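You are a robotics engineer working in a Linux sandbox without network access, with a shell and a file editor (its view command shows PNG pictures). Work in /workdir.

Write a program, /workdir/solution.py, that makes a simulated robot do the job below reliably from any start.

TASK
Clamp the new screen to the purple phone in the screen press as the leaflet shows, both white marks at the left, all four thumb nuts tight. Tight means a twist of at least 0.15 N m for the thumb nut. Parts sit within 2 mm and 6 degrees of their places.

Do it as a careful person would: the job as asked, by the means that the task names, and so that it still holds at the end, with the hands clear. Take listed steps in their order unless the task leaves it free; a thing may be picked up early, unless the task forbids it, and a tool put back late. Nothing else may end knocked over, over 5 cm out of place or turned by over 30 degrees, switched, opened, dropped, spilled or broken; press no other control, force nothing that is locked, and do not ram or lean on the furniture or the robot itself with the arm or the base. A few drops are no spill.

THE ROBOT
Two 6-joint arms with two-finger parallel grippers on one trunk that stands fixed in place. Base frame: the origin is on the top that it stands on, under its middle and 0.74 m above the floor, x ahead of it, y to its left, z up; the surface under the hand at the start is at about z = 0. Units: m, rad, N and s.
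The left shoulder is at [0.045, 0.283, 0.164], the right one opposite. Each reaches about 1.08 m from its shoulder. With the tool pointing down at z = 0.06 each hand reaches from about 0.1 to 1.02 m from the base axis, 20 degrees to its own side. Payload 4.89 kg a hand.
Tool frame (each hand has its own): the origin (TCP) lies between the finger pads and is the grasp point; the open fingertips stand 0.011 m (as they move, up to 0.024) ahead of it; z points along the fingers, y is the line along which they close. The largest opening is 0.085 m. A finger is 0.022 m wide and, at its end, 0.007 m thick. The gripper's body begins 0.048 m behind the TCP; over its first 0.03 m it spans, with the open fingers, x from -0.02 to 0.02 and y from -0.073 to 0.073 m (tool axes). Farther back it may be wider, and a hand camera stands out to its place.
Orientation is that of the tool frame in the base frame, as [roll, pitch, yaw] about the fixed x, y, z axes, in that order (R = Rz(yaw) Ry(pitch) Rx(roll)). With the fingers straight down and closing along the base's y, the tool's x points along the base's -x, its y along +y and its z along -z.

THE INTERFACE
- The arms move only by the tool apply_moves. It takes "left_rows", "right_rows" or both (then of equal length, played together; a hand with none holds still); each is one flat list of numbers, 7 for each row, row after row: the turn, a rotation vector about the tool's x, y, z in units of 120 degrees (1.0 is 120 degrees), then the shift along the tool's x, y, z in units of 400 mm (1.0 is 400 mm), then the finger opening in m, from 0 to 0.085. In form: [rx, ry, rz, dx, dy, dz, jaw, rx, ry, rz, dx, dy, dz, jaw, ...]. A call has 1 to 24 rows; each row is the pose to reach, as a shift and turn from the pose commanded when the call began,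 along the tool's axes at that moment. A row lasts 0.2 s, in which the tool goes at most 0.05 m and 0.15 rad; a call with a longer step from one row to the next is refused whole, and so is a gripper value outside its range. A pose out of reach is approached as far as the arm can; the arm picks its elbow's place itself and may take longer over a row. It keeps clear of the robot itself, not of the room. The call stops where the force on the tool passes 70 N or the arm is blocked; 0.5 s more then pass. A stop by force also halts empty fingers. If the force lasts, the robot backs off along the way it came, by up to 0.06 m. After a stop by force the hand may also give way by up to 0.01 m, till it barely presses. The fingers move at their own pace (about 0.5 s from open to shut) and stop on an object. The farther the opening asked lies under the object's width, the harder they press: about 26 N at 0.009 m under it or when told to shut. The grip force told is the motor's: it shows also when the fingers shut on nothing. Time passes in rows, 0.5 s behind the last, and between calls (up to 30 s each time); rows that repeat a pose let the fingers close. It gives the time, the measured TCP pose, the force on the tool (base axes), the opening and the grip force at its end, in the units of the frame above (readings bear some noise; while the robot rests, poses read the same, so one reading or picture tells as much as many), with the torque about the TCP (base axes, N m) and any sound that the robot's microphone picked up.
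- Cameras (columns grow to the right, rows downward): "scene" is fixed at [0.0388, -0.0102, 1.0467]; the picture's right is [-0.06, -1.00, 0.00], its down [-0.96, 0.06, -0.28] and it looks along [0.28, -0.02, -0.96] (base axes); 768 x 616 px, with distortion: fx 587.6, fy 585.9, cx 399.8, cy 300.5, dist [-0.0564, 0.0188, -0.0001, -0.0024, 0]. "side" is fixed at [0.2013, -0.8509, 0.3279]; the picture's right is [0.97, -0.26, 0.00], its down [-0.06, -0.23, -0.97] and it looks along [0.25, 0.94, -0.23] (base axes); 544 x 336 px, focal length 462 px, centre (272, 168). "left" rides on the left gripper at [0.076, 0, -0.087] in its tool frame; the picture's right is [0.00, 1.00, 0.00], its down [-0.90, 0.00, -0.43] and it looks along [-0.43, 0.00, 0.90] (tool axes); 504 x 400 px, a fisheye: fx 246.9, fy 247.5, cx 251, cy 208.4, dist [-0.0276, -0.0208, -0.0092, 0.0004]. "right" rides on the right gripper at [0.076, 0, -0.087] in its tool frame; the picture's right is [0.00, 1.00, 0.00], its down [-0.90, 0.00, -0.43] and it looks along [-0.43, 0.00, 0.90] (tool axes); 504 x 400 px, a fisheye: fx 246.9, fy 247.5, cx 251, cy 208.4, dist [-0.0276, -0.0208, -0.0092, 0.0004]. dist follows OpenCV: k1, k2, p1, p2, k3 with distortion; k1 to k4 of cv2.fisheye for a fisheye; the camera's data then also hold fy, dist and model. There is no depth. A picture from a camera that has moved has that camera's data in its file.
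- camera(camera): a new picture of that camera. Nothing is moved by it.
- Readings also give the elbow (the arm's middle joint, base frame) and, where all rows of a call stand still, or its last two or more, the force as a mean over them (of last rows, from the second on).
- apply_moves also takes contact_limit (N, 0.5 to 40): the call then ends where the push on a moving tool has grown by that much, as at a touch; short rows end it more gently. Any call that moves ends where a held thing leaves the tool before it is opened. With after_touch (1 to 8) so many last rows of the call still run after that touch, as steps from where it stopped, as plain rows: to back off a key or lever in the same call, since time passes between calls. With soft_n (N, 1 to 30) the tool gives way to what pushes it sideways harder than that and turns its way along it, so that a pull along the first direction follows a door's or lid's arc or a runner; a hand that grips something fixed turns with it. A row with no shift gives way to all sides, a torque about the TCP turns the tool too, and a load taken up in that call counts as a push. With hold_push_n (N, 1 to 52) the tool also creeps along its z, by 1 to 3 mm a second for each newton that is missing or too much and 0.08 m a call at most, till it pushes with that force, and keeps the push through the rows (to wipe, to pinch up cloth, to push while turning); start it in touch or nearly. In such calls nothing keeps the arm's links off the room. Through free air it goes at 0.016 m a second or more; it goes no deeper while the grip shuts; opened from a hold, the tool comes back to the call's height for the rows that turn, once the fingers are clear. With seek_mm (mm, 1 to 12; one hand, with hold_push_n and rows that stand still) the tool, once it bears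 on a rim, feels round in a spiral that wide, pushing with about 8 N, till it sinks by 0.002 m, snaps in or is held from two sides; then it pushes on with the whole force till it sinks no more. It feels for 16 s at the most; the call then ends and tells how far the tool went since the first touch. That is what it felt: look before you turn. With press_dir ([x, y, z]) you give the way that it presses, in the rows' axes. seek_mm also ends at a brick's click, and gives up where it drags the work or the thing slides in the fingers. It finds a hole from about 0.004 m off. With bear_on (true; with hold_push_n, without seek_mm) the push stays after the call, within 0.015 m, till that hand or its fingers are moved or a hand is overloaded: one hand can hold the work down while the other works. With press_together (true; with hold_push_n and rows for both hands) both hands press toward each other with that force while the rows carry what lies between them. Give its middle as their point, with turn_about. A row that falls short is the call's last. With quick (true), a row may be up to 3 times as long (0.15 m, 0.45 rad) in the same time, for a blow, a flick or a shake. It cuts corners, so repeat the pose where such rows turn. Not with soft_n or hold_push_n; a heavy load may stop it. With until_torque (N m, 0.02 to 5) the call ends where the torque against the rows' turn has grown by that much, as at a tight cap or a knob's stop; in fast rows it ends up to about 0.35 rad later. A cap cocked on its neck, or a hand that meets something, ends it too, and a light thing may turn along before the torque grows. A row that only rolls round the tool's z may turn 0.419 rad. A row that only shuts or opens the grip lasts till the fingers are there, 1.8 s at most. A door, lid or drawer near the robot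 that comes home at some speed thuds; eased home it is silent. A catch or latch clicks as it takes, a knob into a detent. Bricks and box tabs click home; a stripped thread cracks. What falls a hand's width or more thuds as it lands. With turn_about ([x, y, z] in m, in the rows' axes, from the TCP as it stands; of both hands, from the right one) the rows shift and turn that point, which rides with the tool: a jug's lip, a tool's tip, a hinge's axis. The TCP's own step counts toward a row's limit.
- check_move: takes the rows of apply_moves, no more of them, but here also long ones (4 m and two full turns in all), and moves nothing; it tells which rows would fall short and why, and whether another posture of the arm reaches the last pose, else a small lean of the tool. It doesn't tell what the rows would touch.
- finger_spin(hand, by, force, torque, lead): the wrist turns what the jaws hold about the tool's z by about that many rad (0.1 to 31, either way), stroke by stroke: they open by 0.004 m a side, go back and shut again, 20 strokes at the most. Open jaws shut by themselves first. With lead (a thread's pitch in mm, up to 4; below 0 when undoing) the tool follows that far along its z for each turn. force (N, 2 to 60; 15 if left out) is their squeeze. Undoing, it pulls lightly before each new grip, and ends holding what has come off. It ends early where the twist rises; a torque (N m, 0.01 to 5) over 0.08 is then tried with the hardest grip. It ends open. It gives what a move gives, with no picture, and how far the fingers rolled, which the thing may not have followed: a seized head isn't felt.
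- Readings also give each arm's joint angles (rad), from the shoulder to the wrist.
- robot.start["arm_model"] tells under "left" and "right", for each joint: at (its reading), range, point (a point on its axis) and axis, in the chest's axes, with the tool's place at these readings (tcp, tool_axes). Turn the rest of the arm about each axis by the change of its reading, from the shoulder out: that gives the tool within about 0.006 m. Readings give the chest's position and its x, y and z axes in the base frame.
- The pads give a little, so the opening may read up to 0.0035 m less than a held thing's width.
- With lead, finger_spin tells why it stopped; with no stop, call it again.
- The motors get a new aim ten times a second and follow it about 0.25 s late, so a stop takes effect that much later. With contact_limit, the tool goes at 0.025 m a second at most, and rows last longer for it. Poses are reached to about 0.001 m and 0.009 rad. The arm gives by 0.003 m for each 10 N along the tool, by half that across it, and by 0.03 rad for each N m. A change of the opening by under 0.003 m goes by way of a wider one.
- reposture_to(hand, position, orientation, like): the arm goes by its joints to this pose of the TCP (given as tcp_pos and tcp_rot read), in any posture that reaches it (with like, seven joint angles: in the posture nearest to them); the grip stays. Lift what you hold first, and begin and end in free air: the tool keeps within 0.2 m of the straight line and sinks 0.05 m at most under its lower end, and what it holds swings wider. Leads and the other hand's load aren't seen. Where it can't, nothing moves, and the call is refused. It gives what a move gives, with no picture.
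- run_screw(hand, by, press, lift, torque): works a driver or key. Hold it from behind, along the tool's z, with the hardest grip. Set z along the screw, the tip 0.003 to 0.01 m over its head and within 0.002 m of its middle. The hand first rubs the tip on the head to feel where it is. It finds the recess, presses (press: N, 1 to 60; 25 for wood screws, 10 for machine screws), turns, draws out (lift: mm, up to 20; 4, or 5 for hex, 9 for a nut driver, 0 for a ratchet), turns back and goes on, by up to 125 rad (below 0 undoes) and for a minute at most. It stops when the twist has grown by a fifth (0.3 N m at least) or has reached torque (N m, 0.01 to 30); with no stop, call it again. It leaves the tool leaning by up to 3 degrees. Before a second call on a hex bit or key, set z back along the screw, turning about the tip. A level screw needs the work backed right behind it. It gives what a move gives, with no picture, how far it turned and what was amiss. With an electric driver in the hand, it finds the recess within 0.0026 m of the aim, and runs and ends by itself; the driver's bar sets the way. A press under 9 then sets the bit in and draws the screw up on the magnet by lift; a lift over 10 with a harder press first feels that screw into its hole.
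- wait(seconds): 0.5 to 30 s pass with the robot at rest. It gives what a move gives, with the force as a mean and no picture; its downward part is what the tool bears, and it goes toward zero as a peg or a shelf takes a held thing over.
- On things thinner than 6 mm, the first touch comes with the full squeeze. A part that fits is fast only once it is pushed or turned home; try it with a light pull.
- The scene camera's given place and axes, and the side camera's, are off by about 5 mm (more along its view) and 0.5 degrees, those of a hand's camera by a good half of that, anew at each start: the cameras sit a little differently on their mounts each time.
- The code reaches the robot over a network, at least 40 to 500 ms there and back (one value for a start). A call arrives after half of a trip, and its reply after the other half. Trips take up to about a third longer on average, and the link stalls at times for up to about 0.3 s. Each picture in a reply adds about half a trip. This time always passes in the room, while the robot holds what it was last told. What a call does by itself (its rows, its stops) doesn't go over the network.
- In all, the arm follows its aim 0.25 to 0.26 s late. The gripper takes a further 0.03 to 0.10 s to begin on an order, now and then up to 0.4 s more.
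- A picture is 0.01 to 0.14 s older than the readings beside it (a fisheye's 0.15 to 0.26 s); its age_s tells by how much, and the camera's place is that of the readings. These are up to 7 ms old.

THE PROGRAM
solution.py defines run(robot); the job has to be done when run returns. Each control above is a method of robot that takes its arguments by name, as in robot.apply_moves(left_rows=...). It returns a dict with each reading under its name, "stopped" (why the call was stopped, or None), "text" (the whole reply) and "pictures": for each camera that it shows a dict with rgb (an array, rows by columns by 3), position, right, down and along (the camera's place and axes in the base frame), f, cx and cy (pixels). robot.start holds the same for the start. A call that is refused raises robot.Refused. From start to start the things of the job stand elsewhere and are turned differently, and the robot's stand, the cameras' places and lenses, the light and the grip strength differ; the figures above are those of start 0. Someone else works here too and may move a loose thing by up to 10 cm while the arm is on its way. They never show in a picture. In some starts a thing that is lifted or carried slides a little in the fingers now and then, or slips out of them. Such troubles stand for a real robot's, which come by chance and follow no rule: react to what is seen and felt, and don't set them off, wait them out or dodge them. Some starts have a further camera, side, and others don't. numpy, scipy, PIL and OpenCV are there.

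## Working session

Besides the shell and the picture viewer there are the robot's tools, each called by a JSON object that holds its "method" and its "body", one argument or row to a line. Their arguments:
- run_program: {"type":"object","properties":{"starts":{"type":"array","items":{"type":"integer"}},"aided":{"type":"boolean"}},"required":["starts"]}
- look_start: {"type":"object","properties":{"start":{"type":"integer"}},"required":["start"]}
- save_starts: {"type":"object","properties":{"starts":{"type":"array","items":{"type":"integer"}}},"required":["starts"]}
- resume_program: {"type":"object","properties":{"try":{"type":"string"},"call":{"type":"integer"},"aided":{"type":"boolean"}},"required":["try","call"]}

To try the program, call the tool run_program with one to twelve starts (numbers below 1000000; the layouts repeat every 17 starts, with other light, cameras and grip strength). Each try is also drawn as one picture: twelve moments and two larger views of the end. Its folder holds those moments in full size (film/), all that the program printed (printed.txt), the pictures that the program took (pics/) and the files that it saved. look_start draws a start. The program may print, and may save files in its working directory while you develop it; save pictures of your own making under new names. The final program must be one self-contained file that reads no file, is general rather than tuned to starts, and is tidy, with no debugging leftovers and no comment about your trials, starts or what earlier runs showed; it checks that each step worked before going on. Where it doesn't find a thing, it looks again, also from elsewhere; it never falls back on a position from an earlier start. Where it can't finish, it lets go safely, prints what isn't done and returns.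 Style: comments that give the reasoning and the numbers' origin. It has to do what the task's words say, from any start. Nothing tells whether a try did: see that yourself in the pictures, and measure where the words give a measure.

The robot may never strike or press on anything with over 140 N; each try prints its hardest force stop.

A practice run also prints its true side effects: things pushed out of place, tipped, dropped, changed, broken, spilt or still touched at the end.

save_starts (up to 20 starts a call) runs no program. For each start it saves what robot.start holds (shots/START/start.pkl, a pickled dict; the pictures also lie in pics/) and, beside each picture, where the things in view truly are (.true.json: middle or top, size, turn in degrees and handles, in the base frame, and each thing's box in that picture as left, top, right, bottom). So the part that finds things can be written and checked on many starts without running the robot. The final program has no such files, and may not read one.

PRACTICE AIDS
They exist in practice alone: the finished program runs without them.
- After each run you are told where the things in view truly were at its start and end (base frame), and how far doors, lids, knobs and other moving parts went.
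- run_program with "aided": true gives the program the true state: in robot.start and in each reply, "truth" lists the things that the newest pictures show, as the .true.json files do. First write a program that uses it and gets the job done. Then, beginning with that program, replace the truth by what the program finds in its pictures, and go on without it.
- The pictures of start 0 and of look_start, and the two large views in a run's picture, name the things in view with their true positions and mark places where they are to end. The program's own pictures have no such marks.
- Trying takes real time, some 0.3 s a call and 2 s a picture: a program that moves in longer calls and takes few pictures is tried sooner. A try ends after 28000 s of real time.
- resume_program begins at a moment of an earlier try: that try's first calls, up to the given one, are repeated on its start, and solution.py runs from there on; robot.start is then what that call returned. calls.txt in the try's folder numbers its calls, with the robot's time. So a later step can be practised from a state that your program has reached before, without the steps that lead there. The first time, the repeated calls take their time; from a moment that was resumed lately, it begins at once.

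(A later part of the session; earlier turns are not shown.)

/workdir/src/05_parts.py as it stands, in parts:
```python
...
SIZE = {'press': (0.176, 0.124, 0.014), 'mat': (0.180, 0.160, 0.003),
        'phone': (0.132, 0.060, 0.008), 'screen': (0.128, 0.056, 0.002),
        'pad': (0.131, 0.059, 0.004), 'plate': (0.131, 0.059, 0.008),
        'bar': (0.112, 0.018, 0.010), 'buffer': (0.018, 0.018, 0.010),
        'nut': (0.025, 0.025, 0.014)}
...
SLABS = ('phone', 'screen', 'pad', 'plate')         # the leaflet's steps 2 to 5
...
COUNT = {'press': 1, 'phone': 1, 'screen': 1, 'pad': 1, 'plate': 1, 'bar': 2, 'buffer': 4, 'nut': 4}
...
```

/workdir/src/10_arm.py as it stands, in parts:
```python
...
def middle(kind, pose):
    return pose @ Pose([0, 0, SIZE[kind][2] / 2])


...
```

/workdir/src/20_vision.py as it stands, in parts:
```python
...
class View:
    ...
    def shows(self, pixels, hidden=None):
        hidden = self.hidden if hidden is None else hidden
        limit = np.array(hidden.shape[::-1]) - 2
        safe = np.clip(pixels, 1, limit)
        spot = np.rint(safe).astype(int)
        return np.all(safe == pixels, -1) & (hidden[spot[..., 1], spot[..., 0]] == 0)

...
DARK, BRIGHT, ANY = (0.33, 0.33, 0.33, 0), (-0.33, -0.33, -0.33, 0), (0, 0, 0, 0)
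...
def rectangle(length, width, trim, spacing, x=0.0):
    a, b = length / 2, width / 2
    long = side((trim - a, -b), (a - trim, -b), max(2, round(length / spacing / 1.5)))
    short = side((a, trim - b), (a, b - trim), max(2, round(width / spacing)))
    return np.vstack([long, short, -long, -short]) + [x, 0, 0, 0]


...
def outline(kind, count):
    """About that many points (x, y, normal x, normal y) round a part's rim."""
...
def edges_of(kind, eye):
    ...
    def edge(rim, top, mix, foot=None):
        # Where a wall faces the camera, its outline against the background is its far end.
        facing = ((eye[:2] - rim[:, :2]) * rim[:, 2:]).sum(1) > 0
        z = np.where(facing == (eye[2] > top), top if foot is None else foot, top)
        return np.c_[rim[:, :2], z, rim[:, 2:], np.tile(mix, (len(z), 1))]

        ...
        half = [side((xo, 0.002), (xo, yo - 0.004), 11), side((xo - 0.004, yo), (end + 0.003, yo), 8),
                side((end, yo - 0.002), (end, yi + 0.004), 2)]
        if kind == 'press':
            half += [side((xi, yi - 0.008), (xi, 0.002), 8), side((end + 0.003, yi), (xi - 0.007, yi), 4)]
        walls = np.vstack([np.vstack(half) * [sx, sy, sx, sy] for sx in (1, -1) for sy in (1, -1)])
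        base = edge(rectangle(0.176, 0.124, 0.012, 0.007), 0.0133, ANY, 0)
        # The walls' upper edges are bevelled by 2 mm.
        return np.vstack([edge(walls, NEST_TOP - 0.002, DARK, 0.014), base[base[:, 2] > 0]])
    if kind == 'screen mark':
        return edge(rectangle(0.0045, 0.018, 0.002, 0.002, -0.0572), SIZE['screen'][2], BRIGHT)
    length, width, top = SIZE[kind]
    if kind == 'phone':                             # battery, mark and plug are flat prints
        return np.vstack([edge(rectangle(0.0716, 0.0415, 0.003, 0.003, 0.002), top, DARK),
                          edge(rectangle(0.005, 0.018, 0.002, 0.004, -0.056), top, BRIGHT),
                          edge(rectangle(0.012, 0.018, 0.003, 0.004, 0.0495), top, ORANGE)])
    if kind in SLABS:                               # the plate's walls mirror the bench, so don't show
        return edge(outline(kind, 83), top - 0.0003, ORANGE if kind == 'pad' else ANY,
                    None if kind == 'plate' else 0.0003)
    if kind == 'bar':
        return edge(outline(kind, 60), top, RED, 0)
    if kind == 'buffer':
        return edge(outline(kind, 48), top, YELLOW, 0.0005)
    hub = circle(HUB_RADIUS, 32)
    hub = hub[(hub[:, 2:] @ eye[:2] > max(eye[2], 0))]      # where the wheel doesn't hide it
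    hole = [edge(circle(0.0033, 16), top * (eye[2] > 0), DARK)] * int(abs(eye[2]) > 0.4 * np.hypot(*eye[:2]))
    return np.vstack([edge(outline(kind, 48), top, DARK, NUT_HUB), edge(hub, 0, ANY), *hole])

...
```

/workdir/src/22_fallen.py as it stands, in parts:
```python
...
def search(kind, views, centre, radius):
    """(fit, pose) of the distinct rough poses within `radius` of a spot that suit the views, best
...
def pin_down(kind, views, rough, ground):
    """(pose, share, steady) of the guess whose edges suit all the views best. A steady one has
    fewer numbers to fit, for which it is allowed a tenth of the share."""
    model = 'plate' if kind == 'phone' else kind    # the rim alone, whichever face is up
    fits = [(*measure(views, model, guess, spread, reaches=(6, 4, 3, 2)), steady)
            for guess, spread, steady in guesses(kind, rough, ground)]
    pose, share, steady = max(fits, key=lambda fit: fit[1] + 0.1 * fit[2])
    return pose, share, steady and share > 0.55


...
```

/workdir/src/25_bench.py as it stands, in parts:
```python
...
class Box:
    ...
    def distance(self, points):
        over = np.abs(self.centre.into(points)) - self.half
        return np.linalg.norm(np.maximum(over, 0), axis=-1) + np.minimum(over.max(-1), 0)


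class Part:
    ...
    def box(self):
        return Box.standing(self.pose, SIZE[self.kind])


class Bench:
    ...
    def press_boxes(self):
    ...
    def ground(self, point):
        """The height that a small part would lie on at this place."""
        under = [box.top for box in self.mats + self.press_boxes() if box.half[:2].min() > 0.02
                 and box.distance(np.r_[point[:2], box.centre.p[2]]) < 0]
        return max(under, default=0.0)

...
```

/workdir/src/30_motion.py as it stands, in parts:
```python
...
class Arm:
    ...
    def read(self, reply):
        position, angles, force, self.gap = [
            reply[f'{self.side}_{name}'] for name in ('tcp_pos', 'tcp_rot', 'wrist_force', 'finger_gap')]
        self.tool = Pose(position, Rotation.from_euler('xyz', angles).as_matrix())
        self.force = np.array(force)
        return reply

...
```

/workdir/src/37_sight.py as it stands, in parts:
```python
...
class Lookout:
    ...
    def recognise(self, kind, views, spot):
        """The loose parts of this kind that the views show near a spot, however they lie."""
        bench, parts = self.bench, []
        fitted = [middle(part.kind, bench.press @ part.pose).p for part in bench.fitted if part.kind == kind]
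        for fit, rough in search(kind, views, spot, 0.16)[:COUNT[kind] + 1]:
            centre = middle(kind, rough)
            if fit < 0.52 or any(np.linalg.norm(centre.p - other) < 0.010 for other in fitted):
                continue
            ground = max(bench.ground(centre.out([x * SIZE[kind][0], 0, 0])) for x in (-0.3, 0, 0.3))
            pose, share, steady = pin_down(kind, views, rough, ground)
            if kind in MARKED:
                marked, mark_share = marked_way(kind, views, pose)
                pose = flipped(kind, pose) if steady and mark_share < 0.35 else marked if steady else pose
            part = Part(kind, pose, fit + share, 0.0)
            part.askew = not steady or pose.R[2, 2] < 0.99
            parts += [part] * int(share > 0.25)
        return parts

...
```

```bash
cd /workdir && cat src/40_job.py src/50_run.py
```

```text
# --------------------------------------------------------------------------------------
# The job
# --------------------------------------------------------------------------------------
FACING = -np.pi / 2             # the press's yaw with its label towards the robot
ORDER = SLABS + ('bar',) + RINGS
PITCH = 1.0                     # mm, of the 6 mm studs
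RUN_DOWN = 26.0                 # rad: 4.1 mm of the 5.4 mm from a thread's start to the buffer
# N m. The stages end half as high again as the 0.15 asked. The fingers may slip on a nut at
# that twist, so the test whether it still turns is made a little lower.
STAGES, PROOF = (0.07, 0.14, 0.22), 0.19
FAST_ANGLE = 0.8                # rad: the fingers give this much on a nut that doesn't turn
TRIES = 8
# Pushes (N) that count as a touch. Parts that fit the nest closely rub on it with 4 N.
TOUCH = {'phone': 9, 'screen': 4, 'pad': 9, 'plate': 9, 'bar': 6, 'buffer': 6, 'nut': 4}
# Heights over the seat that count as home where that is more than 2 mm. The fingertips meet
# the phone before the screen does; a nut drops 3.5 mm over the stud's end before its thread bites.
HOME = {'screen': 0.005, 'nut': 0.0078}


class Job:
    def __init__(self, robot):
        self.robot = robot
        self.arms = [Arm(robot, 'left'), Arm(robot, 'right')]
        self.cameras = Cameras(robot, self.arms)
        self.bench = self.planner = self.chooser = self.lookout = None
        self.tight = False

    def survey(self):
        """Find the bench, the press and what parts show. Where the start's pictures don't do,
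        the hands draw up and back, which frees the fixed camera's view and widens their own."""
        views = {name: self.cameras.view(name, self.robot.start['pictures'][name]) for name in self.cameras.names}
        self.bench = self.cameras.find_bench(views)
        for _ in range(2):
            if self.bench is None:
                for arm in self.arms:
                    arm.slide(arm.tool.moved(0.05 * UP + 0.15 * (arm.link.base - arm.tool.p) * [1, 1, 0]))
                views = {name: self.cameras.look(name) for name in self.cameras.names}
                self.bench = self.cameras.find_bench(views)
        if self.bench is None:
            raise Trouble("the mats can't be found")
        self.planner = Planner(self.bench, self.arms)
        self.chooser = Chooser(self.bench, self.planner)
        self.lookout = Lookout(self.cameras, self.chooser)
        self.lookout.find_press(views.values())
        for view in views.values():
            self.bench.notice(view)

    def persist(self, step, *arguments):
        """Do a step; after trouble, get clear and try again."""
        for attempt in range(TRIES):
            try:
                if attempt:
                    self.recover()
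                return step(*arguments)
            except (Trouble, self.robot.Refused) as trouble:
                print(f'Trouble: {trouble}')
        raise Trouble(f'{TRIES} tries failed')

    @staticmethod
    def rise(arm):
        if headroom(arm.tool, arm.load) > 0.005:
            top = way_up(arm.tool, arm.out, arm.load)[-1]
            arm.slide(arm.tool.moved(0.012 * arm.out), 0.004)       # slowly past the walls and studs
            arm.slide(top)
        arm.out = UP

    def let_go(self, arm):
        load, arm.load, arm.out = arm.load, None, steepest(arm.tool.R)
        arm.set_jaws(span(load.kind, load.pose.inverse()) + SPARE)
        self.rise(arm)

    def recover(self):
        """Leave both hands empty at travelling height."""
        for arm in self.arms:
            if arm.load and not arm.holding:        # the call ended where the part fell
                self.lookout.last_seen[arm.load.kind] = arm.tool.p
                self.lookout.doubt(arm.load.kind, arm.tool.p)
                arm.load = None
            elif not arm.load and abs(arm.gap - arm.opening) > 0.003:   # shut on something
                arm.set_jaws(np.clip(arm.gap + SPARE, arm.opening, OPEN))
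            self.rise(arm)
            if arm.load:
                self.set_down(arm)

    # ---- the press ----
    def face_press(self):
        """Turn the press if its label doesn't face the robot: the leaflet's left and the robot's
        left are then the same."""
        if not self.lookout.label_known:
            raise Trouble('no camera gets near enough to the press')
        centre = self.bench.press.p
        for _ in range(4):
            angle = wrap(FACING - self.bench.press.yaw)
            if abs(angle) < np.pi / 4:
                return
            self.turn_press(centre, angle if abs(angle) < 1.8 else angle / 2)
        raise Trouble("the press doesn't turn")

    def turn_press(self, centre, angle):
        """Hold one end of the nest and turn the press flat on the bench (lifted, it would sag in
        the fingers), round a point near `centre` where its corners pass the things beside it."""
        def swing(pivot, hold):
            press = self.bench.press
            return [Pose.flat(*pivot, press.yaw + angle * share) @ hold for share in np.linspace(0, 1, 19)]

        rim = np.c_[rectangle(*SIZE['press'][:2], 0.002, 0.012)[:, :2], np.zeros(40)]
        beside = self.bench.mats + [part.box for part in self.bench.loose]

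        def squeeze(pivot):
            swept = np.vstack([pose.out(rim) for pose in swing(pivot, Pose([0, 0, 0.001]))])
            return 0.1 * np.linalg.norm(pivot - centre) - min(0.012, *(box.distance(swept).min() for box in beside))

        pivot = min(centre + corners(*[np.linspace(-0.024, 0.024, 7)] * 2, [0]), key=squeeze)
        # The nest's end is 0.077 m across; at this height the tips stay 2 mm over the base.
        ends = [Pose([x, 0, 0.0325], tool_axes(heading)) for x in (-0.0635, 0.0635) for heading in (0, np.pi)]

        def awkward(option):
            arm, hold = option
            poses = [self.bench.press @ hold] + swing(pivot, hold)
            rolls = np.array([arm.link.config(pose)[5] for pose in poses])
            unwinds = np.abs(np.diff(rolls)).max() > 1
            cost = self.planner.cost(arm, poses + way_up(poses[0]), OPEN) + self.chooser.failures(arm, poses[0])
            return np.inf if unwinds else cost

        arm, hold = min(itertools.product(self.arms, ends), key=awkward)
        if np.isinf(awkward((arm, hold))):
            raise Trouble('no arm can turn the press')
        arm.opening = OPEN
        self.planner.travel(arm, way_up(self.bench.press @ hold)[-1], swing(pivot, hold)[::6])
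        self.lookout.track_press(self.cameras.look(arm.side))
        self.go_down(arm, self.bench.press @ hold, 0.02)
        arm.set_jaws(0.0)
        if abs(arm.gap - 2 * NEST_OUTER[1]) > 0.004:
            raise Trouble('the fingers missed the nest')
        poses = swing(pivot, hold)
        stopped = arm.slide(poses[0], 0.005) or arm.play(poses[1:])
        turned = arm.tool @ hold.inverse()
        self.bench.press = Pose.flat(*turned.p[:2], 0, turned.yaw)
        arm.set_jaws(OPEN)
        self.rise(arm)
        self.lookout.track_press(self.cameras.look(arm.side))
        if stopped:
            raise Trouble(f'turning the press was stopped ({stopped})')

    # ---- taking a part ----
    def go_down(self, arm, goal, height, out=UP):
        """Bring the open fingers down round something, aiming anew at that height over the goal."""
        before, arm.out = goal.moved(out * height / out[2]), out
        touched = arm.slide(before, 0.005, contact_limit=6)
        if not touched:
            arm.settle(before, 0.0015)
            touched = arm.slide(goal, 0.004, contact_limit=6)
        if (arm.tool.p - goal.p)[2] > 0.004:
            self.chooser.failed.append((arm, goal))
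            raise Trouble('the fingers met something on their way down' if touched else 'the arm fell short')
        if not touched:
            arm.settle(goal, 0.0008)

    def reach_for(self, kind):
        """Bring a hand over a part of this kind. Gives the part and a grip, once the part has
        been examined, or measured from about where that grip begins."""
        part, seen_by = self.lookout.candidate(kind), None
        for _ in range(5):
            self.lookout.last_seen[kind] = part.pose.p
            grip = NO_GRIP if part.askew else self.chooser.picking(part, self.seats(kind))
            if grip is NO_GRIP and part.examined:
                grip = self.chooser.rescuing(part)
            if grip is NO_GRIP:
                self.lookout.doubt(kind, part.pose.p)
                raise Trouble(f'no arm can grip the {kind}')
            arm, way = grip.arm, way_up(part.pose @ grip.hold, grip.out)
            sure = part.examined or arm is seen_by and np.linalg.norm(way[-1].p - arm.tool.p) < 0.03
            arm.opening = grip.opening
            self.planner.travel(arm, way[-1], way)
            if sure:
                return part, grip
            part, seen_by = self.lookout.locate(arm, part), arm
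        raise Trouble(f'the {kind} keeps changing its place')

    def pick(self, part, grip):
        arm, kind, goal = grip.arm, part.kind, part.pose @ grip.hold
        try:
            self.go_down(arm, goal, max(SIZE[kind][2], 0.016 * part.askew) + 0.004, grip.out)
            arm.set_jaws(0.0)
            # An askew part may shift between the fingers; it will be looked at again anyway.
            if not arm.holding or not part.askew and not -0.004 < arm.gap - SIZE[kind][1] < 0.0025:
                self.chooser.failed.append((arm, goal))
                gap = arm.gap
                arm.set_jaws(grip.opening)
                raise Trouble(f'the fingers shut to {gap:.4f} m, which is not the width of the {kind}')
        except Trouble:
            self.lookout.doubt(kind, part.pose.p)
            raise
        # The pads centre and square the part; along and into them it stays where it lay.
        axes = grip.hold.R.T @ turn(UP * np.arctan2(-grip.hold.R[0, 1], grip.hold.R[1, 1]) * (kind in RINGS))
        centre = Pose(arm.tool.into(middle(kind, part.pose).p) * [1, 0, 1], axes)
        arm.load = Part(kind, centre @ Pose([0, 0, -SIZE[kind][2] / 2]))
        self.bench.loose = [other for other in self.bench.loose if other.pose.apart(part.pose) > 0.01]
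        if grip.direct:
            self.lookout.note_load(arm)
        # A wedged part must not take the press with it, which weighs 7.7 N.
        if part.askew and arm.slide(arm.tool.moved(0.04 * UP), 0.004, soft_n=3, contact_limit=6):
            self.chooser.failed.append((arm, goal))
            self.lookout.doubt(kind, part.pose.p)
            self.let_go(arm)
            raise Trouble(f'the {kind} is wedged')
        self.rise(arm)

    # ---- putting it down ----
    def seats(self, kind):
        return [self.bench.press @ seat for seat in self.bench.seats(kind)]

    def carry(self, arm, seat, spins=False):
        way = way_up(seat @ arm.load.pose.inverse(), UP, arm.load)
        self.planner.travel(arm, way[-1], way + all_round(way[0]) * spins)

    @staticmethod
    def hover(arm, seat, height, within):
        """Hold the load still at this height over a seat."""
        goal = seat.moved(height * UP) @ arm.load.pose.inverse()
        if arm.slide(goal, 0.01, contact_limit=6):
            raise Trouble(f'the {arm.load.kind} met something on its way down')
        arm.settle(goal, within)

    @staticmethod
    def lower(arm, seat):
        """Go down till the load touches or is 1.5 mm under its seat, giving way to what pushes
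        it sideways. Gives the height over the seat at which it ends."""
        goal = seat @ arm.load.pose.inverse()
        arm.slide(arm.towards(goal.moved(-0.0015 * UP)), 0.001, soft_n=1.5, contact_limit=TOUCH[arm.load.kind])
        return (arm.tool.p - goal.p)[2]

    @staticmethod
    def feel(arm, seat):
        """Let the load, which rests on a rim or a stud's end, feel round for its way in."""
        arm.play([arm.tool] * 3, hold_push_n=10, seek_mm=4, press_dir=(-arm.tool.R[2]).tolist())
        return ((arm.tool @ arm.load.pose).p - seat.p)[2]

    def set_down(self, arm):
        """Lay the load on a bare spot, to be taken anew from there."""
        kind = arm.load.kind
        release, rest = self.chooser.resting_place(arm, self.seats(kind))
        if release is None:
            raise Trouble(f'no place to set the {kind} down')
        self.carry(arm, release)
        arm.slide(release.moved(-0.001 * UP) @ arm.load.pose.inverse(), 0.005, contact_limit=3)
        self.let_go(arm)
        self.bench.loose.append(Part(kind, rest, 2.0))
        if kind in self.lookout.doubts:
            self.lookout.doubt(kind, rest.p)

    def insert(self, arm, seat):
        """Put the load into the nest or over the studs; `seat` is in the press's frame."""
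        kind = arm.load.kind
        entry, home = NEST_TOP if kind in SLABS else STUD_TOP, HOME.get(kind, 0.002)
        for _ in range(3):
            for height in sorted({STUD_TOP, entry}, reverse=True):
                self.hover(arm, self.bench.press @ seat, height + 0.008 - SEAT[kind], 0.003)
                self.lookout.check_load(arm)
            goal = self.bench.press @ seat
            self.hover(arm, goal, entry + 0.003 - SEAT[kind], 0.0007)
            height = self.lower(arm, goal)
            if height < home and kind == 'screen':  # nothing guides it, and its recess leaves 0.7 mm
                self.hover(arm, goal, height + 0.0008, 0.0004)
            if height < home or kind != 'screen' and self.feel(arm, goal) < home:
                return
        raise Trouble(f"the {kind} doesn't go into its place")

    def fit(self, kind):
        """Fetch the next part of this kind and put it in its place. One that lies upside down
        takes two moves to be righted."""
        if not self.bench.missing(kind):
            return
        for _ in range(6):
            part, grip = self.reach_for(kind)
            self.pick(part, grip)
            arm = grip.arm
            goal = self.chooser.placing(arm, arm.load, self.seats(kind))[1] if grip.direct else None
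            if goal is not None:
                break
            self.set_down(arm)
        else:
            raise Trouble(f"the {kind} can't be brought to the press")
        part = Part(kind, self.bench.press.inverse() @ goal)
        self.carry(arm, goal, kind == 'nut')
        self.insert(arm, part.pose)
        self.bench.fitted.append(part)
        if kind == 'nut':
            self.run_down(arm)
        else:
            self.let_go(arm)
        self.lookout.verify(arm, part)

    def stand_over(self, kind, seat):
        """Bring the handier arm over a fitted part, and see that it is there. Gives the arm, an
        upright hold and the part's pose as seen."""
        while self.bench.missing(kind):
            self.fit(kind)
        part = min((part for part in self.bench.fitted if part.kind == kind), key=lambda part: part.pose.apart(seat))
        ways = [(arm, hold, way_up(self.bench.press @ seat @ hold)) for arm in self.arms for hold in holds(kind, 0.0)]
        arm, hold, way = min(ways, key=lambda option: self.planner.cost(option[0], option[2], opening_for(kind)))
        arm.opening = opening_for(kind)
        self.planner.travel(arm, way[-1], way + all_round(way[0]) * (kind == 'nut'))
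        return arm, hold, self.lookout.verify(arm, part)

    def centre_screen(self):
        """The screen may have come to lie on the phone's rim, up to 2.5 mm off. Then the shut
        fingertips slide it home, overshooting by what the arm gives."""
        seat = Pose.flat(*self.bench.fitted[0].pose.p[:2], SEAT['screen'])
        for allowed in (0.0013, 0.0013, 0.0016, 0.002):
            arm, hold, seen = self.stand_over('screen', seat)
            distance = seen.apart(seat)
            if distance < allowed:
                return
            arm.set_jaws(0.0)
            # It is pushed by its marked half, since the mark is what was measured.
            touch = self.bench.press @ seen @ Pose([-0.012, 0, SIZE['screen'][2] + tip_reach(0)], hold.R)
            arm.slide(touch.moved(-0.002 * UP), 0.004, contact_limit=3)
            shift = self.bench.press.R @ (seat.p - seen.p) * [1, 1, 0] * (1 + 0.0006 / distance)
            arm.slide(arm.tool.moved(shift), 0.0005, hold_push_n=4)
            self.rise(arm)
        raise Trouble("the screen doesn't stay in the middle")

    # ---- the nuts ----
    def spin(self, arm, angle, torque):
        """Turn the nut between the fingers clockwise by this angle, or till it takes this twist.
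        Gives how far the fingers went, and whether the twist was reached."""
        arm.load, arm.opening, total = None, opening_for('nut'), 0.0
        for _ in range(3):                          # a call lasts for about three turns
            reply = arm.read(self.robot.finger_spin(hand=arm.side, by=angle - total, torque=torque, lead=PITCH))
            total, why = total + reply['fingers rolled'], reply['stopped']
            if why or total > angle - 1:
                break
        if why and 'twist' not in why and 'too hard' not in why:
            raise Trouble(f'turning a nut was stopped ({why})')
        return total, bool(why)

    def run_down(self, arm):
        """Spin a nut down to just over its buffer. Tightened alone, it would lever the bar's
        other end up so far that no nut could be started there."""
        self.spin(arm, RUN_DOWN, STAGES[0])
        self.rise(arm)

    def tighten(self, seat, torque):
        """Twist a nut to the torque. Gives the angle that this took."""
        arm, hold, _ = self.stand_over('nut', seat)
        self.go_down(arm, self.bench.press @ seat.moved(0.0005 * UP) @ hold, 0.016)
        angle, resisted = self.spin(arm, 18, torque)
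        self.rise(arm)
        if not resisted:
            raise Trouble('a nut turns without getting tight')
        return angle

    def tighten_all(self):
        """Crosswise and by stages, so that the screen is pressed evenly. Tightening one nut
        eases others, so up to three more rounds follow, till none of them turns any more."""
        seats = [Pose.flat(*STUDS[k], SEAT['nut']) for k in (0, 3, 1, 2)]
        for torque in STAGES + (PROOF,) * 3:
            angles = [self.persist(self.tighten, seat, torque) for seat in seats]
            if torque == PROOF and max(angles) < FAST_ANGLE:
                break
        self.tight = True

    def withdraw(self):
        """End with both hands empty and well over the bench. A part that can't be taken to a
        bare spot is set down straight below."""
        try:
            if self.lookout:
                self.recover()
        except (Trouble, self.robot.Refused) as trouble:
            print(f'Trouble: {trouble}')
        for arm in self.arms:
            held, arm.load = arm.load, None
            if held:
                arm.slide(Pose(arm.tool.p * [1, 1, 0], arm.tool.R), 0.005, contact_limit=4)
                arm.set_jaws(opening_for(held.kind))
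            self.rise(arm)
            if arm.tool.p[2] < 0.2:
                arm.slide(arm.tool.moved(0.06 * UP), contact_limit=10)

    def undone(self):
        left = [f'fit the {kind} ({self.bench.missing(kind) if self.bench else COUNT[kind]} to go)'
                for kind in ORDER if not self.bench or self.bench.missing(kind)]
        return left + ['tighten the nuts'] * (not self.tight)

    def work(self):
        self.survey()
        for arm in self.arms:
            self.persist(self.lookout.calibrate, arm)
        self.persist(self.face_press)
        for kind in ORDER:
            while self.bench.missing(kind):
                self.persist(self.fit, kind)
            if kind == 'screen':
                self.persist(self.centre_screen)
        self.tighten_all()


def run(robot):
    job = Job(robot)
    try:
        job.work()
    except (Trouble, robot.Refused) as trouble:
        print(f'Giving up: {trouble}. Not done: {", ".join(job.undone())}.')
    finally:
        job.withdraw()
```

```bash
cd /workdir && cat devlog.py devrun.py sm.sh cl.sh t7.py t9.py e3.py; ls runs
```

```text
# ---- development only ----
import pickle, time
np.set_printoptions(precision=4, suppress=True, linewidth=220)
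LOG = open('log.txt', 'w')
def log(*a):
    LOG.write(" ".join(map(str, a)) + "\n"); LOG.flush()
class Spy:
    """Logs every call; keeps the pictures with their readings."""
    def __init__(s, robot):
        s._r = robot; s.start = robot.start; s.Refused = robot.Refused; s.last = robot.start; s.n = 0; s.pics = []; s.truth = robot.start.get('truth')
    def __getattr__(s, name):
        f = getattr(s._r, name)
        def call(**k):
            s.n += 1
            try:
                o = f(**k)
            except s.Refused as e:
                log(f'#{s.n} {name} REFUSED {e}'); raise
            opts = {a: b for a, b in k.items() if not a.endswith('_rows')}
            if name == 'camera':
                s.pics.append((s.n, k['camera'], {a: b for a, b in s.last.items() if a not in ('pictures', 'truth')}, o['pictures'][k['camera']], o.get('truth')))
                s.truth = o.get('truth')
                log(f'#{s.n} camera {k["camera"]} pic {len(s.pics) - 1}')
                return o
            if 'left_tcp_pos' not in o:
                log(f'#{s.n} {name} {o["text"][:200]}'); return o
            s.last = o
            h = k.get('hand') or ('left' if 'left_rows' in k else 'right' if 'right_rows' in k else s.__dict__.get('h', 'left')); s.h = h
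            rows = k.get(h + '_rows', [])
            extra = {a: b for a, b in o.items() if not a.startswith(('left_', 'right_', 'chest')) and a not in ('t', 'text', 'pictures', 'truth', 'stopped')}
            log(f'#{s.n} t={o["t"]:.1f} {name[:5]} {h[0]} n={len(rows) // 7} {opts or ""} p={np.round(np.array(o[h + "_tcp_pos"]) * 1000, 1).tolist()} r={o[h + "_tcp_rot"]} F={o[h + "_wrist_force"]} T={o[h + "_wrist_torque"]} gap={o[h + "_finger_gap"]} {o[h + "_finger_force"]} {o["stopped"] or ""} {extra or ""}')
            if name in ('finger_spin',): log('   TEXT', ' | '.join(l for l in o['text'].split('\n') if not l.startswith(('left_', 'right_', 'chest', 't:'))))
            return o
        return call
    def save(s):
        pickle.dump(s.pics, open('pics.pkl', 'wb'))


import builtins, traceback
NAMES = {'screen press': 'press', 'screenless phone': 'phone', 'new screen': 'screen', 'silicone pad': 'pad', 'pressure plate': 'plate', 'clamp bar': 'bar', 'rubber buffer': 'buffer', 'thumb nut': 'nut'}
SPY = None
def print(*a):
    log('PRINT', *a); builtins.print(*a)
def fmt(p): return f'{np.round(p.p * 1000, 1).tolist()} {np.degrees(p.yaw):.1f} tilt {np.degrees(np.arccos(np.clip(p.R[2, 2], -1, 1))):.1f}'
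def true(kind, p):
    c = [t for t in (SPY.truth or []) if NAMES.get(t['name']) == kind]
    if not c: return ''
    t = min(c, key=lambda t: np.hypot(*(t['centre'][:2] - p.p[:2])))
    q = np.r_[t['centre'][:2], t['foot_top_z'][0]] - p.p if kind == 'press' else t['centre'] - middle(kind, p).p
    return f"| true {np.round(q * 1000, 1).tolist()} yaw {t['yaw']} tilt {t['tilt']}"
_measure = measure
QUIET = [0]
def measure(views, kind, guess, spread=LYING, hidden=None, reaches=(8, 5, 3, 2, 2)):
    r = _measure(views, kind, guess, spread, hidden, reaches); d = guess.inverse() @ r[0]
    if not QUIET[0]: log(f'  measure {kind} {spread[0]} d={np.round(d.p * 1000, 1).tolist()} {np.round(turn_of(d.R) * 1000).tolist()} share {r[1]:.2f} at {fmt(r[0])}', true('screen' if kind == 'screen mark' else kind.split()[-1], r[0]))
    return r
_pin = pin_down
def pin_down(kind, views, rough, ground):
    QUIET[0] = 1; r = _pin(kind, views, rough, ground); QUIET[0] = 0
    log(f'  pin {kind} g={ground:.3f} {fmt(r[0])} share {r[1]:.2f} steady {r[2]}', true(kind, r[0])); return r
_search = search
def search(kind, views, centre, radius):
    r = _search(kind, views, centre, radius); log(f'  search {kind} {np.round(centre[:2] * 1000)}', ' '.join(f'{np.round(middle(kind, p).p * 1000).astype(int).tolist()}{f:.2f}' for f, p in r[:6])); return r
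_label = label_contrast
def label_contrast(view, press):
    r = _label(view, press); log(f'  label {r:.3f}'); return r
def traced(cls, name, show=lambda s, a, r: '', before=False):
    f = getattr(cls, name); static = isinstance(cls.__dict__[name], staticmethod)
    def g(s, *a, **k):
        if before: log(f'== {name}', show(s, a, None))
        t = time.process_time(); r = f(*a, **k) if static else f(s, *a, **k)
        if not before: log(f'  {name} ({time.process_time() - t:.1f}s)', show(s, a, r))
        return r
    setattr(cls, name, g)
traced(Job, 'fit', lambda s, a, r: a[0], True); traced(Job, 'recover', before=True); traced(Job, 'set_down', before=True); traced(Job, 'turn_press', lambda s, a, r: a[1], True); traced(Job, 'tighten', lambda s, a, r: f'{a[0].p[:2]} {a[1]}', True)
traced(Job, 'lower', lambda s, a, r: f'{r * 1000:.1f} miss {np.round(a[1].into((a[0].tool @ a[0].load.pose).p) * 1000, 1).tolist()}')
traced(Job, 'feel', lambda s, a, r: f'{r * 1000:.1f} miss {np.round(a[1].into((a[0].tool @ a[0].load.pose).p) * 1000, 1).tolist()}')
traced(Job, 'spin', lambda s, a, r: f'{a[1:]} -> {r[0]:.2f} {r[1]}')
traced(Lookout, 'seated', lambda s, a, r: f'{a[1].kind} {np.round((r[0].p - a[1].pose.p) * 1000, 1).tolist()} share {r[1]:.2f}' + ' multi' * (len(a[0]) > 1))
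traced(Lookout, 'examine', lambda s, a, r: f'{a[0]} ' + (f'{fmt(r.pose)} askew {r.askew} {true(r.kind, r.pose)}' if r else 'none'))
traced(Bench, 'notice', lambda s, a, r: ' '.join(f'{p.kind}{np.round(p.pose.p[:2] * 1000).astype(int).tolist()}{p.score:.2f}' for p in s.loose if len(a) < 2 or a[1] is None or np.hypot(*(p.pose.p - a[1])[:2]) < 0.15))
def gfmt(part, r):
    if r.arm is None: return 'none'
    g = part.pose @ r.hold; u = g.R[2]
    return f'{part.kind} {r.cost:.2f} {r.arm.side} lean {np.arctan2(u[0], -u[2]):.2f} roll {-np.arcsin(u[1]):.2f} open {r.opening:.3f} at {np.round(g.into(middle(part.kind, part.pose).p) * 1000, 1)} direct {r.direct}'
_picking = Chooser.picking
def picking(s, part, seats, leans=LEANS):
    t = time.process_time(); r = _picking(s, part, seats, leans)
    if len(leans) > 1: log(f'  picking ({time.process_time() - t:.1f}s)', gfmt(part, r))
    return r
Chooser.picking = picking
traced(Chooser, 'rescuing', lambda s, a, r: gfmt(a[0], r))
traced(Chooser, 'resting_place', lambda s, a, r: f'{fmt(r[0])} rest {fmt(r[1])}' if r[0] else 'none')
_cal = calibrate
def calibrate(arm, views, press):
    r = _cal(arm, views, press); d = CAMERA_MOUNT.inverse() @ arm.mount
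    log(f'  CALIB {arm.side} {len(views)} share {r[1]:.2f} {fmt(r[0])} mount {np.round(d.p * 1000, 1)} {np.round(turn_of(d.R) * 1000, 1)}', true('press', r[0])); MOUNTS[arm.side] = (arm.mount.p, arm.mount.R); return r
MOUNTS = {}
if FAST:
    Job.run_down = lambda s, arm: s.let_go(arm)
    Job.tighten_all = lambda s: None
_run = run
def run(robot):
    global SPY
    SPY = Spy(robot); t0 = time.time()
    try:
        _run(SPY)
    except Exception:
        log(traceback.format_exc()); raise
    finally:
        log('END real', time.time() - t0, 'cpu', time.process_time())
        try:
            robot.wait(seconds=0.5); T = robot.camera(camera='scene').get('truth') or []
            log('FINAL', [(NAMES[t['name']], t['centre'], t['yaw'], t['tilt']) for t in T if t['name'] in NAMES])
        except Exception as e: log('FINAL?', e)
        SPY.save(); pickle.dump(MOUNTS, open('mounts.pkl', 'wb'))
#!/bin/bash
# one-line-per-part summary of a run
./cl.sh $1 | grep "^== fit\|^== set\|^== turn\|lower (\|feel (\|PRINT\|verify (\|spin (\|^END\|Error\|REFUSED" | sed -e 's/ ([0-9.]*s)//; s/ miss \[\([^ ]*\) \([^ ]*\) [^]]*\]/(\1,\2)/; s/ share / s/; s/== fit /\n/; s/verify [a-z]* /v/; s/spin (\([0-9.]*\) \([0-9.]*\)) -> /@\2:/; s/ True/T/; s/ False/F/; s/PRINT Trouble:/!!/; s/lower /L/; s/feel /F/; s/END real \([0-9]*\).*/\nEND \1/' | tr -d '\r' | awk 'BEGIN{ORS=""} /^$/{print "\n"; next} {print $0}'; echo
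#!/bin/bash
sed -e "s/{'contact_limit': \([0-9]*\)}/cl\1/; s/{'seconds': 0.5}//; s/apply //; s/{\"[a-z]* joints allow[^}]*}//; s/stopped in row \([0-9]*\).*as was asked;.*/STOP\1/; s/n=0 //; s/, / /g; s/  */ /g" runs/$1/log.txt
exec(open('drops.py').read())
import dev
D=drops(); sel=sys.argv[1].split(',')
for i,d in enumerate(D):
    kind=d['kind']
    if kind not in sel and str(i) not in sel: continue
    if d['n']<2: continue
    V=views_of(d); L=int(d['run'].split('start')[1])%17; o=dev.OFF[L]
    b=Bench(Pose.flat(0.335+o[0],o[1]),None); b.press=d['press']; b.fitted=[Part(k,Pose.flat(0,0,SEAT[k])) for k in SLABS[:d['k']]]
    lk=Lookout(None,Chooser(b,None)); T={}
    for j in range(d['n']):
        for t in _R[d['run']].P[d['first']+j][4]:
            if NAMES.get(t['name'])==kind: T[tuple(np.round(t['centre'],2))]=t
    t0=time.time(); F=lk.recognise(kind,V,d['spot']); out=f"{i} {kind[:3]}:"; used=set()
    for p in F:
        c=middle(kind,p.pose).p; key=min(T,key=lambda k:np.linalg.norm(T[k]['centre']-c)); t=T[key]; e=np.linalg.norm(t['centre']-c)
        tl=np.degrees(np.arccos(np.clip(p.pose.R[2,2],-1,1))); sym=lambda a: a if kind in('nut',)+MARKED else min(a,180-a); far=np.hypot(*(c-d['spot'])[:2])
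        if e>0.012: out+=f" [FALSE {p.score:.2f} r{far*100:.0f} z{c[2]*1000:.0f} P{np.round(b.press.into(c)[:2]*1000)}]"; continue
        used.add(key); bad=abs(sym(tl)-sym(t['tilt']))>12
        out+=f" [{'BAD ' if bad else ''}{sym(t['tilt'])}/{sym(tl):.0f}{'a' if p.askew else ''} e{e*1000:.1f} {p.score:.2f} r{far*100:.0f}]"
    for k,t in T.items():
        far=np.hypot(*(t['centre']-d['spot'])[:2])
        if k not in used and far<0.15: out+=f" [MISS t{t['tilt']} r{far*100:.0f}]"
    print(out,flush=True)
exec(open('drops.py').read())
import dev, os
D=drops(); kind=sys.argv[1]; cache=f'tmp/rough_{kind}.pkl'
if not os.path.exists(cache):
    C=[]
    for i,d in enumerate(D):
        if d['kind']!=kind or d['n']<2: continue
        V=views_of(d); T={}; L=int(d['run'].split('start')[1])%17; o=dev.OFF[L]
        b=Bench(Pose.flat(0.335+o[0],o[1]),None); b.press=d['press']; b.fitted=[Part(k,Pose.flat(0,0,SEAT[k])) for k in SLABS[:d['k']]]
        for j in range(d['n']):
            for t in _R[d['run']].P[d['first']+j][4]:
                if NAMES.get(t['name'])==kind and np.hypot(*(t['centre']-d['spot'])[:2])<0.115: T[tuple(np.round(t['centre'],2))]=t
        F=search(kind,V,d['spot'],0.16)
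        for t in T.values():
            f=[f for f in F if np.linalg.norm(middle(kind,f[1]).p-t['centre'])<0.012]
            if f: p=f[0][1]; C.append((i,t,p.p,p.R,max(b.ground(middle(kind,p).out([x*SIZE[kind][0],0,0])) for x in (-.3,0,.3))))
    pickle.dump(C,open(cache,'wb'))
C=pickle.load(open(cache,'rb'))
_e=edges_of
def variant(name):
    def E(k,eye):
        if k!=kind or name=='old': return _e(k,eye)
        top=SIZE[k][2]; near,far=(top,0) if eye[2]>top/2 else (0,top)
        rim=outline(k,60 if k=='bar' else 40); facing=((eye[:2]-rim[:,:2])*rim[:,2:]).sum(1)>0
        def rows(r,z,mix,grow=0): return np.c_[r[:,:2]+grow*r[:,2:],np.full(len(r),z),r[:,2:],np.tile(mix,(len(r),1))]
        col={'bar':RED,'buffer':YELLOW,'nut':DARK}[k]; g=0.0003*(k=='buffer')
        slope=((eye[:2]-rim[:,:2])*rim[:,2:]).sum(1)/np.linalg.norm(eye-[0,0,top/2])
        wide=slope>0.2
        if name=='any': return np.vstack([rows(rim,near,ANY,g),rows(rim[wide],far,ANY,g)])
        if name=='col': return np.vstack([rows(rim[~facing],near,col),rows(rim[wide],near,ANY,g),rows(rim[wide],far,ANY,g)])
        holes=circle(0.0037,12) if k=='buffer' else np.vstack([circle(0.0037,8,x) for x in (-.046,.046)])
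        holes=holes[:len(holes)*int(abs(eye[2])>0.4*np.hypot(*eye[:2]))]
        if name=='hole': return np.vstack([rows(rim,near,ANY,g),rows(rim[wide],far,ANY,g),rows(holes,near,ANY)])
    return E
res={}
for i,t,p,Rm,g in C:
    V=views_of(D[i]); out=f"{i} t{min(t['tilt'],180-t['tilt'])} "
    for name in sys.argv[2:]:
        edges_of=variant(name)
        fits=[(*measure(V,kind,gu,sp,reaches=(6,4,3,2)),st) for gu,sp,st in guesses(kind,Pose(p,Rm),g)]
        q,sh,st=max(fits,key=lambda f:f[1]+0.1*f[2]); tl=np.degrees(np.arccos(min(1,abs(q.R[2,2])))); e=np.linalg.norm(middle(kind,q).p-t['centre'])*1000
        bad=abs(tl-min(t['tilt'],180-t['tilt']))>12; res.setdefault(name,[]).append((bad,e,sh))
        out+=f"| {'BAD ' if bad else ''}{tl:.0f}{'s'*st} e{e:.1f} {max(f[1] for f in fits if f[2]):.2f}/{max(f[1] for f in fits if not f[2]):.2f} "
    print(out,flush=True)
for n,r in res.items(): print(n,np.sum(r,0)[0],len(r),np.mean(r,0)[1:])
def _run(robot):
    job = Job(robot); job.survey(); job.persist(job.face_press)
    seed = int(abs(robot.start['left_tcp_pos'][0]) * 1e4 + abs(robot.start['right_tcp_pos'][1]) * 1e4); rng = np.random.default_rng(seed)
    k = [0, 1, 2, 3, 1, 3][seed % 6]
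    for kind in SLABS[:k]: job.persist(job.fit, kind)
    def drop(kind, last):
        if not any(p.kind == kind for p in job.bench.loose): log('NONE', kind); return
        seats = [job.bench.press @ seat for seat in job.bench.seats(kind)]
        arm, part, hold, direct = job.reach_for(kind, seats)
        job.pick(arm, part, hold)
        goal = job.chooser.placing(arm, arm.load, seats)[1] if direct else None
        if goal is None: goal = seats[0]
        pose = way_up(goal @ arm.load.pose.inverse(), UP)[-1]
        route = job.planner.route(arm, arm.link.config(pose), False)
        if route is None: raise Trouble('no route')
        job.planner.stand_aside(job.planner.other(arm), *job.planner.swept(arm, route))
        route = job.planner.route(arm, arm.link.config(pose), True)
        if route is None: raise Trouble('no route')
        job.planner.follow(arm, route[:-1])
        poses = [arm.link.pose(c) for c in job.planner.line(arm, arm.config, route[-1])[1:]][:20]
        far = np.array([p.apart(pose) for p in poses])
        ok = np.flatnonzero(far < 0.13) if last else np.flatnonzero(far > (0.15 if kind in SLABS else 0.0))
        j = int(rng.choice(ok)) if len(ok) else 0
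        poses = (poses + poses[-1:] * 2)[:j + 3]; rows = []
        for i, p in enumerate(poses):
            step = arm.tool.inverse() @ p
            rows += [*turn_of(step.R) / np.radians(120), *step.p / 0.4, min(OPEN, opening_for(kind) + 0.01) if i >= j else 0.0]
        arm.read(robot.apply_moves(**{arm.side + '_rows': [float(v) for v in rows]})); arm.load = None; arm.opening = OPEN
        spot = arm.tool.p.copy(); first = len(robot.pics)
        views = list(job.lookout.circle(arm, spot))
        T = sorted([t for t in robot.truth or [] if NAMES.get(t['name']) == kind and all(np.hypot(*(t['centre'][:2] - p.pose.p[:2])) > 0.008 for p in job.bench.loose if p.kind == kind)], key=lambda t: np.hypot(*(t['centre'][:2] - spot[:2])))
        log('DROP', kind, first, len(views), np.round(spot[:2], 3).tolist(), 'press', fmt(job.bench.press), 'fitted', k, T[:1] and (T[0]['centre'], T[0]['yaw'], T[0]['tilt'], T[0]['foot_top_z']))
        if T and kind not in SLABS and T[0]['tilt'] < 3 and T[0]['foot_top_z'][0] < 0.004 and np.hypot(*(T[0]['centre'][:2] - job.bench.press.p[:2])) > 0.11:
            job.bench.loose.append(Part(kind, Pose.flat(*T[0]['centre'][:2], 0, np.radians(T[0]['yaw'] + 90)), 0.6, 0.001))
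    for n, kind in enumerate([SLABS[k]] + ['nut', 'buffer', 'nut', 'bar'] * 3 + ['nut'] * 2 + list(SLABS[k + 1:])):
        try:
            log('== drop', kind); drop(kind, n == 0)
        except (Trouble, robot.Refused) as t:
            print('Trouble:', t)
            try: job.recover()
            except (Trouble, robot.Refused) as t: print('Trouble in recover', t)
    job.withdraw()
002_start6
003_start0
004_start0
005_start0
008_start16
009_start0
010_start23
010_start6
010_start8
011_start6
012_start0
013_start0
014_start0
015_start0
015_start6
016_start0
017_start0
018_start1
018_start14
018_start2
018_start3
018_start4
018_start7
019_start10
019_start11
019_start12
019_start13
019_start5
019_start9
```

```bash
cd /workdir && cp -r src tmp/src_pre020 && python3 - <<'E'
import re
p='src/20_vision.py'; s=open(p).read()
s=s.replace("""    if kind == 'screen mark':
        return edge(rectangle(0.0045, 0.018, 0.002, 0.002, -0.0572), SIZE['screen'][2], BRIGHT)
""","""    if kind == 'screen mark':
        return edge(rectangle(0.0045, 0.018, 0.002, 0.002, -0.0572), SIZE['screen'][2], BRIGHT)
    if kind in ('fallen bar', 'fallen buffer'):
        # Any way up and on any ground: the nearer face's rim, and the other's where a wall shows.
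        kind = kind.split()[1]
        rim, faces = outline(kind, 60 if kind == 'bar' else 40), [0, SIZE[kind][2]]
        rim[:, :2] += 0.0003 * rim[:, 2:] * (kind == 'buffer')
        wall = ((eye[:2] - rim[:, :2]) * rim[:, 2:]).sum(1) > 0.2 * np.linalg.norm(eye)
        near, far = sorted(faces, key=lambda z: abs(eye[2] - z))
        return np.vstack([edge(rim, near, ANY), edge(rim[wall], far, ANY)])
""")
open(p,'w').write(s)
p='src/22_fallen.py'; s=open(p).read()
s=s.replace("""    model = 'plate' if kind == 'phone' else kind    # the rim alone, whichever face is up
""","""    model = {'phone': 'plate', 'bar': 'fallen bar', 'buffer': 'fallen buffer'}.get(kind, kind)    # rims alone
""")
open(p,'w').write(s)
p='src/37_sight.py'; s=open(p).read()
old=s[s.index("        bench, parts = self.bench, []\n        fitted = [middle"):s.index("            ground = max(bench.ground(centre")]
new="""        bench, parts = self.bench, []
        # No small part lies inside the nest's black walls, the stack or another part.
        solids = [box for box in bench.press_boxes() if box.half.max() > 0.04 > box.top or box.half.min() > 0.004]
        for fit, rough in search(kind, views, spot, 0.16)[:COUNT[kind] + 3]:
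            centre = middle(kind, rough)
            taken = [part.box for part in parts] + solids * (kind not in SLABS)
            if fit < 0.52 or any(box.distance(centre.p) < 0 for box in taken):
                continue
"""
s=s.replace(old,new)
open(p,'w').write(s)
E
cat drops.py | head -40; export OMP_NUM_THREADS=1; ./build.sh final; (timeout 560 python3 t7.py nut > tmp/o_nut.txt 2>&1 &) ; timeout 550 python3 t7.py buffer,bar > tmp/o_bb.txt 2>&1; cat tmp/o_bb.txt
```

```text
import re,ast
exec(open('/workdir/rp.py').read())
def drops(prefix='019'):
    out=[]
    for d in sorted(glob.glob(f'/workdir/runs/{prefix}*')):
        for l in open(d+'/log.txt'):
            m=re.match(r'DROP (\w+) (\d+) (\d+) (\[.*?\]) press (\[.*?\]) (\S+) tilt \S+ fitted (\d) (.*)',l)
            if m and m[8]!='[]':
                c,yaw,tilt,ft=ast.literal_eval(m[8])
                out.append(dict(run=d.split('/')[-1],kind=m[1],first=int(m[2]),n=int(m[3]),spot=np.r_[ast.literal_eval(m[4]),0],press=Pose.flat(*np.array(ast.literal_eval(m[5]))/1000,np.radians(float(m[6]))),k=int(m[7]),c=np.array(c),yaw=yaw,tilt=tilt))
    return out
_R={}
def views_of(d):
    if d['run'] not in _R: _R.clear(); _R[d['run']]=Run(d['run'])
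    return [_R[d['run']].view(d['first']+i) for i in range(d['n'])]
def crop(v,c,h=30,sc=4,gamma=0.6):
    im=np.uint8(np.clip(255*(v.rgb[:,:,::-1]/255)**gamma,0,255)); p=np.int32(v.project(c)); im=cv2.copyMakeBorder(im,600,600,600,600,0); p=np.clip(p,-500,1000)+600
    return cv2.resize(im[p[1]-h:p[1]+h,p[0]-h:p[0]+h],None,fx=sc,fy=sc,interpolation=cv2.INTER_CUBIC)
2193 solution.py
2 buf: [0/0 e0.4 1.95 r7]
4 bar: [0/0 e0.4 1.73 r1]
6 buf: [0/0 e0.5 1.96 r7] [0/0 e0.7 1.96 r2] [0/0 e0.1 1.91 r8]
8 bar: [0/0 e0.5 1.92 r3] [0/0 e0.7 1.39 r17] [FALSE 1.17 r15 z25 P[-6. 58.]]
10 buf: [BAD 28/0a e0.5 1.51 r3] [0/0 e0.3 1.96 r7]
13 buf: [0/0 e0.8 1.97 r5] [0/0 e0.9 1.96 r10] [0/0 e1.0 1.75 r16]
14 bar: [0/0 e0.3 1.95 r7]
16 buf: [0/0 e1.6 1.71 r21] [0/0 e1.3 1.64 r16]
17 bar: [0/0 e0.5 1.91 r4]
19 buf: [49/52a e0.9 1.84 r4] [0/0 e1.3 1.95 r16]
20 bar: [90/90a e1.1 1.76 r7]
23 buf: [0/0 e0.4 1.97 r9] [0/0 e0.4 1.92 r9] [0/0 e1.2 1.89 r16]
25 bar: [90/90a e0.7 1.80 r2]
27 buf: [0/0 e1.3 1.96 r11] [0/0 e0.5 1.95 r10] [0/0 e0.3 1.93 r8] [0/0 e1.3 1.79 r17]
29 bar: [0/0 e0.7 1.83 r8] [90/90a e4.6 1.51 r12]
31 buf: [41/43a e0.6 1.81 r6] [0/0 e0.4 1.88 r9] [0/0 e0.9 1.85 r15]
37 buf: [0/0 e0.7 1.80 r3] [0/0 e0.6 1.35 r20]
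39 bar: [8/8a e0.6 1.87 r9] [FALSE 0.94 r12 z5 P[  50. -145.]]
41 buf: [90/90a e1.4 1.91 r11] [0/0 e0.4 1.73 r9] [0/0 e1.3 1.79 r11]
43 bar: [0/0 e0.5 1.90 r10] [8/7a e0.8 1.68 r9]
46 bar: [90/90a e1.1 1.71 r4] [0/0 e0.6 1.56 r19]
51 buf: [0/0 e0.8 1.97 r9] [0/0 e0.2 1.93 r9]
53 bar: [9/8a e0.5 1.74 r2] [0/0 e2.1 1.72 r20]
55 buf: [0/0 e1.3 1.71 r18] [90/89a e3.7 1.17 r4]
57 bar: [0/0 e0.3 1.86 r3] [9/9a e1.8 1.46 r15] [FALSE 1.20 r16 z29 P[-43.  -4.]]
59 buf: [90/90a e0.9 1.49 r4] [MISS t90 r12]
61 bar: [90/90a e0.4 1.86 r8] [9/9a e0.8 1.64 r9]
67 buf: [0/0 e0.4 1.94 r7] [0/0 e0.2 1.77 r2]
69 bar: [0/0 e0.9 1.88 r11] [0/0 e0.9 1.84 r7]
71 buf: [0/0 e0.9 1.96 r6]
74 buf: [0/0 e0.6 1.96 r9] [0/0 e0.1 1.81 r10]
75 bar: [23/24a e0.7 1.74 r7] [0/0 e0.3 1.67 r13] [0/0 e6.7 1.28 r13]
```

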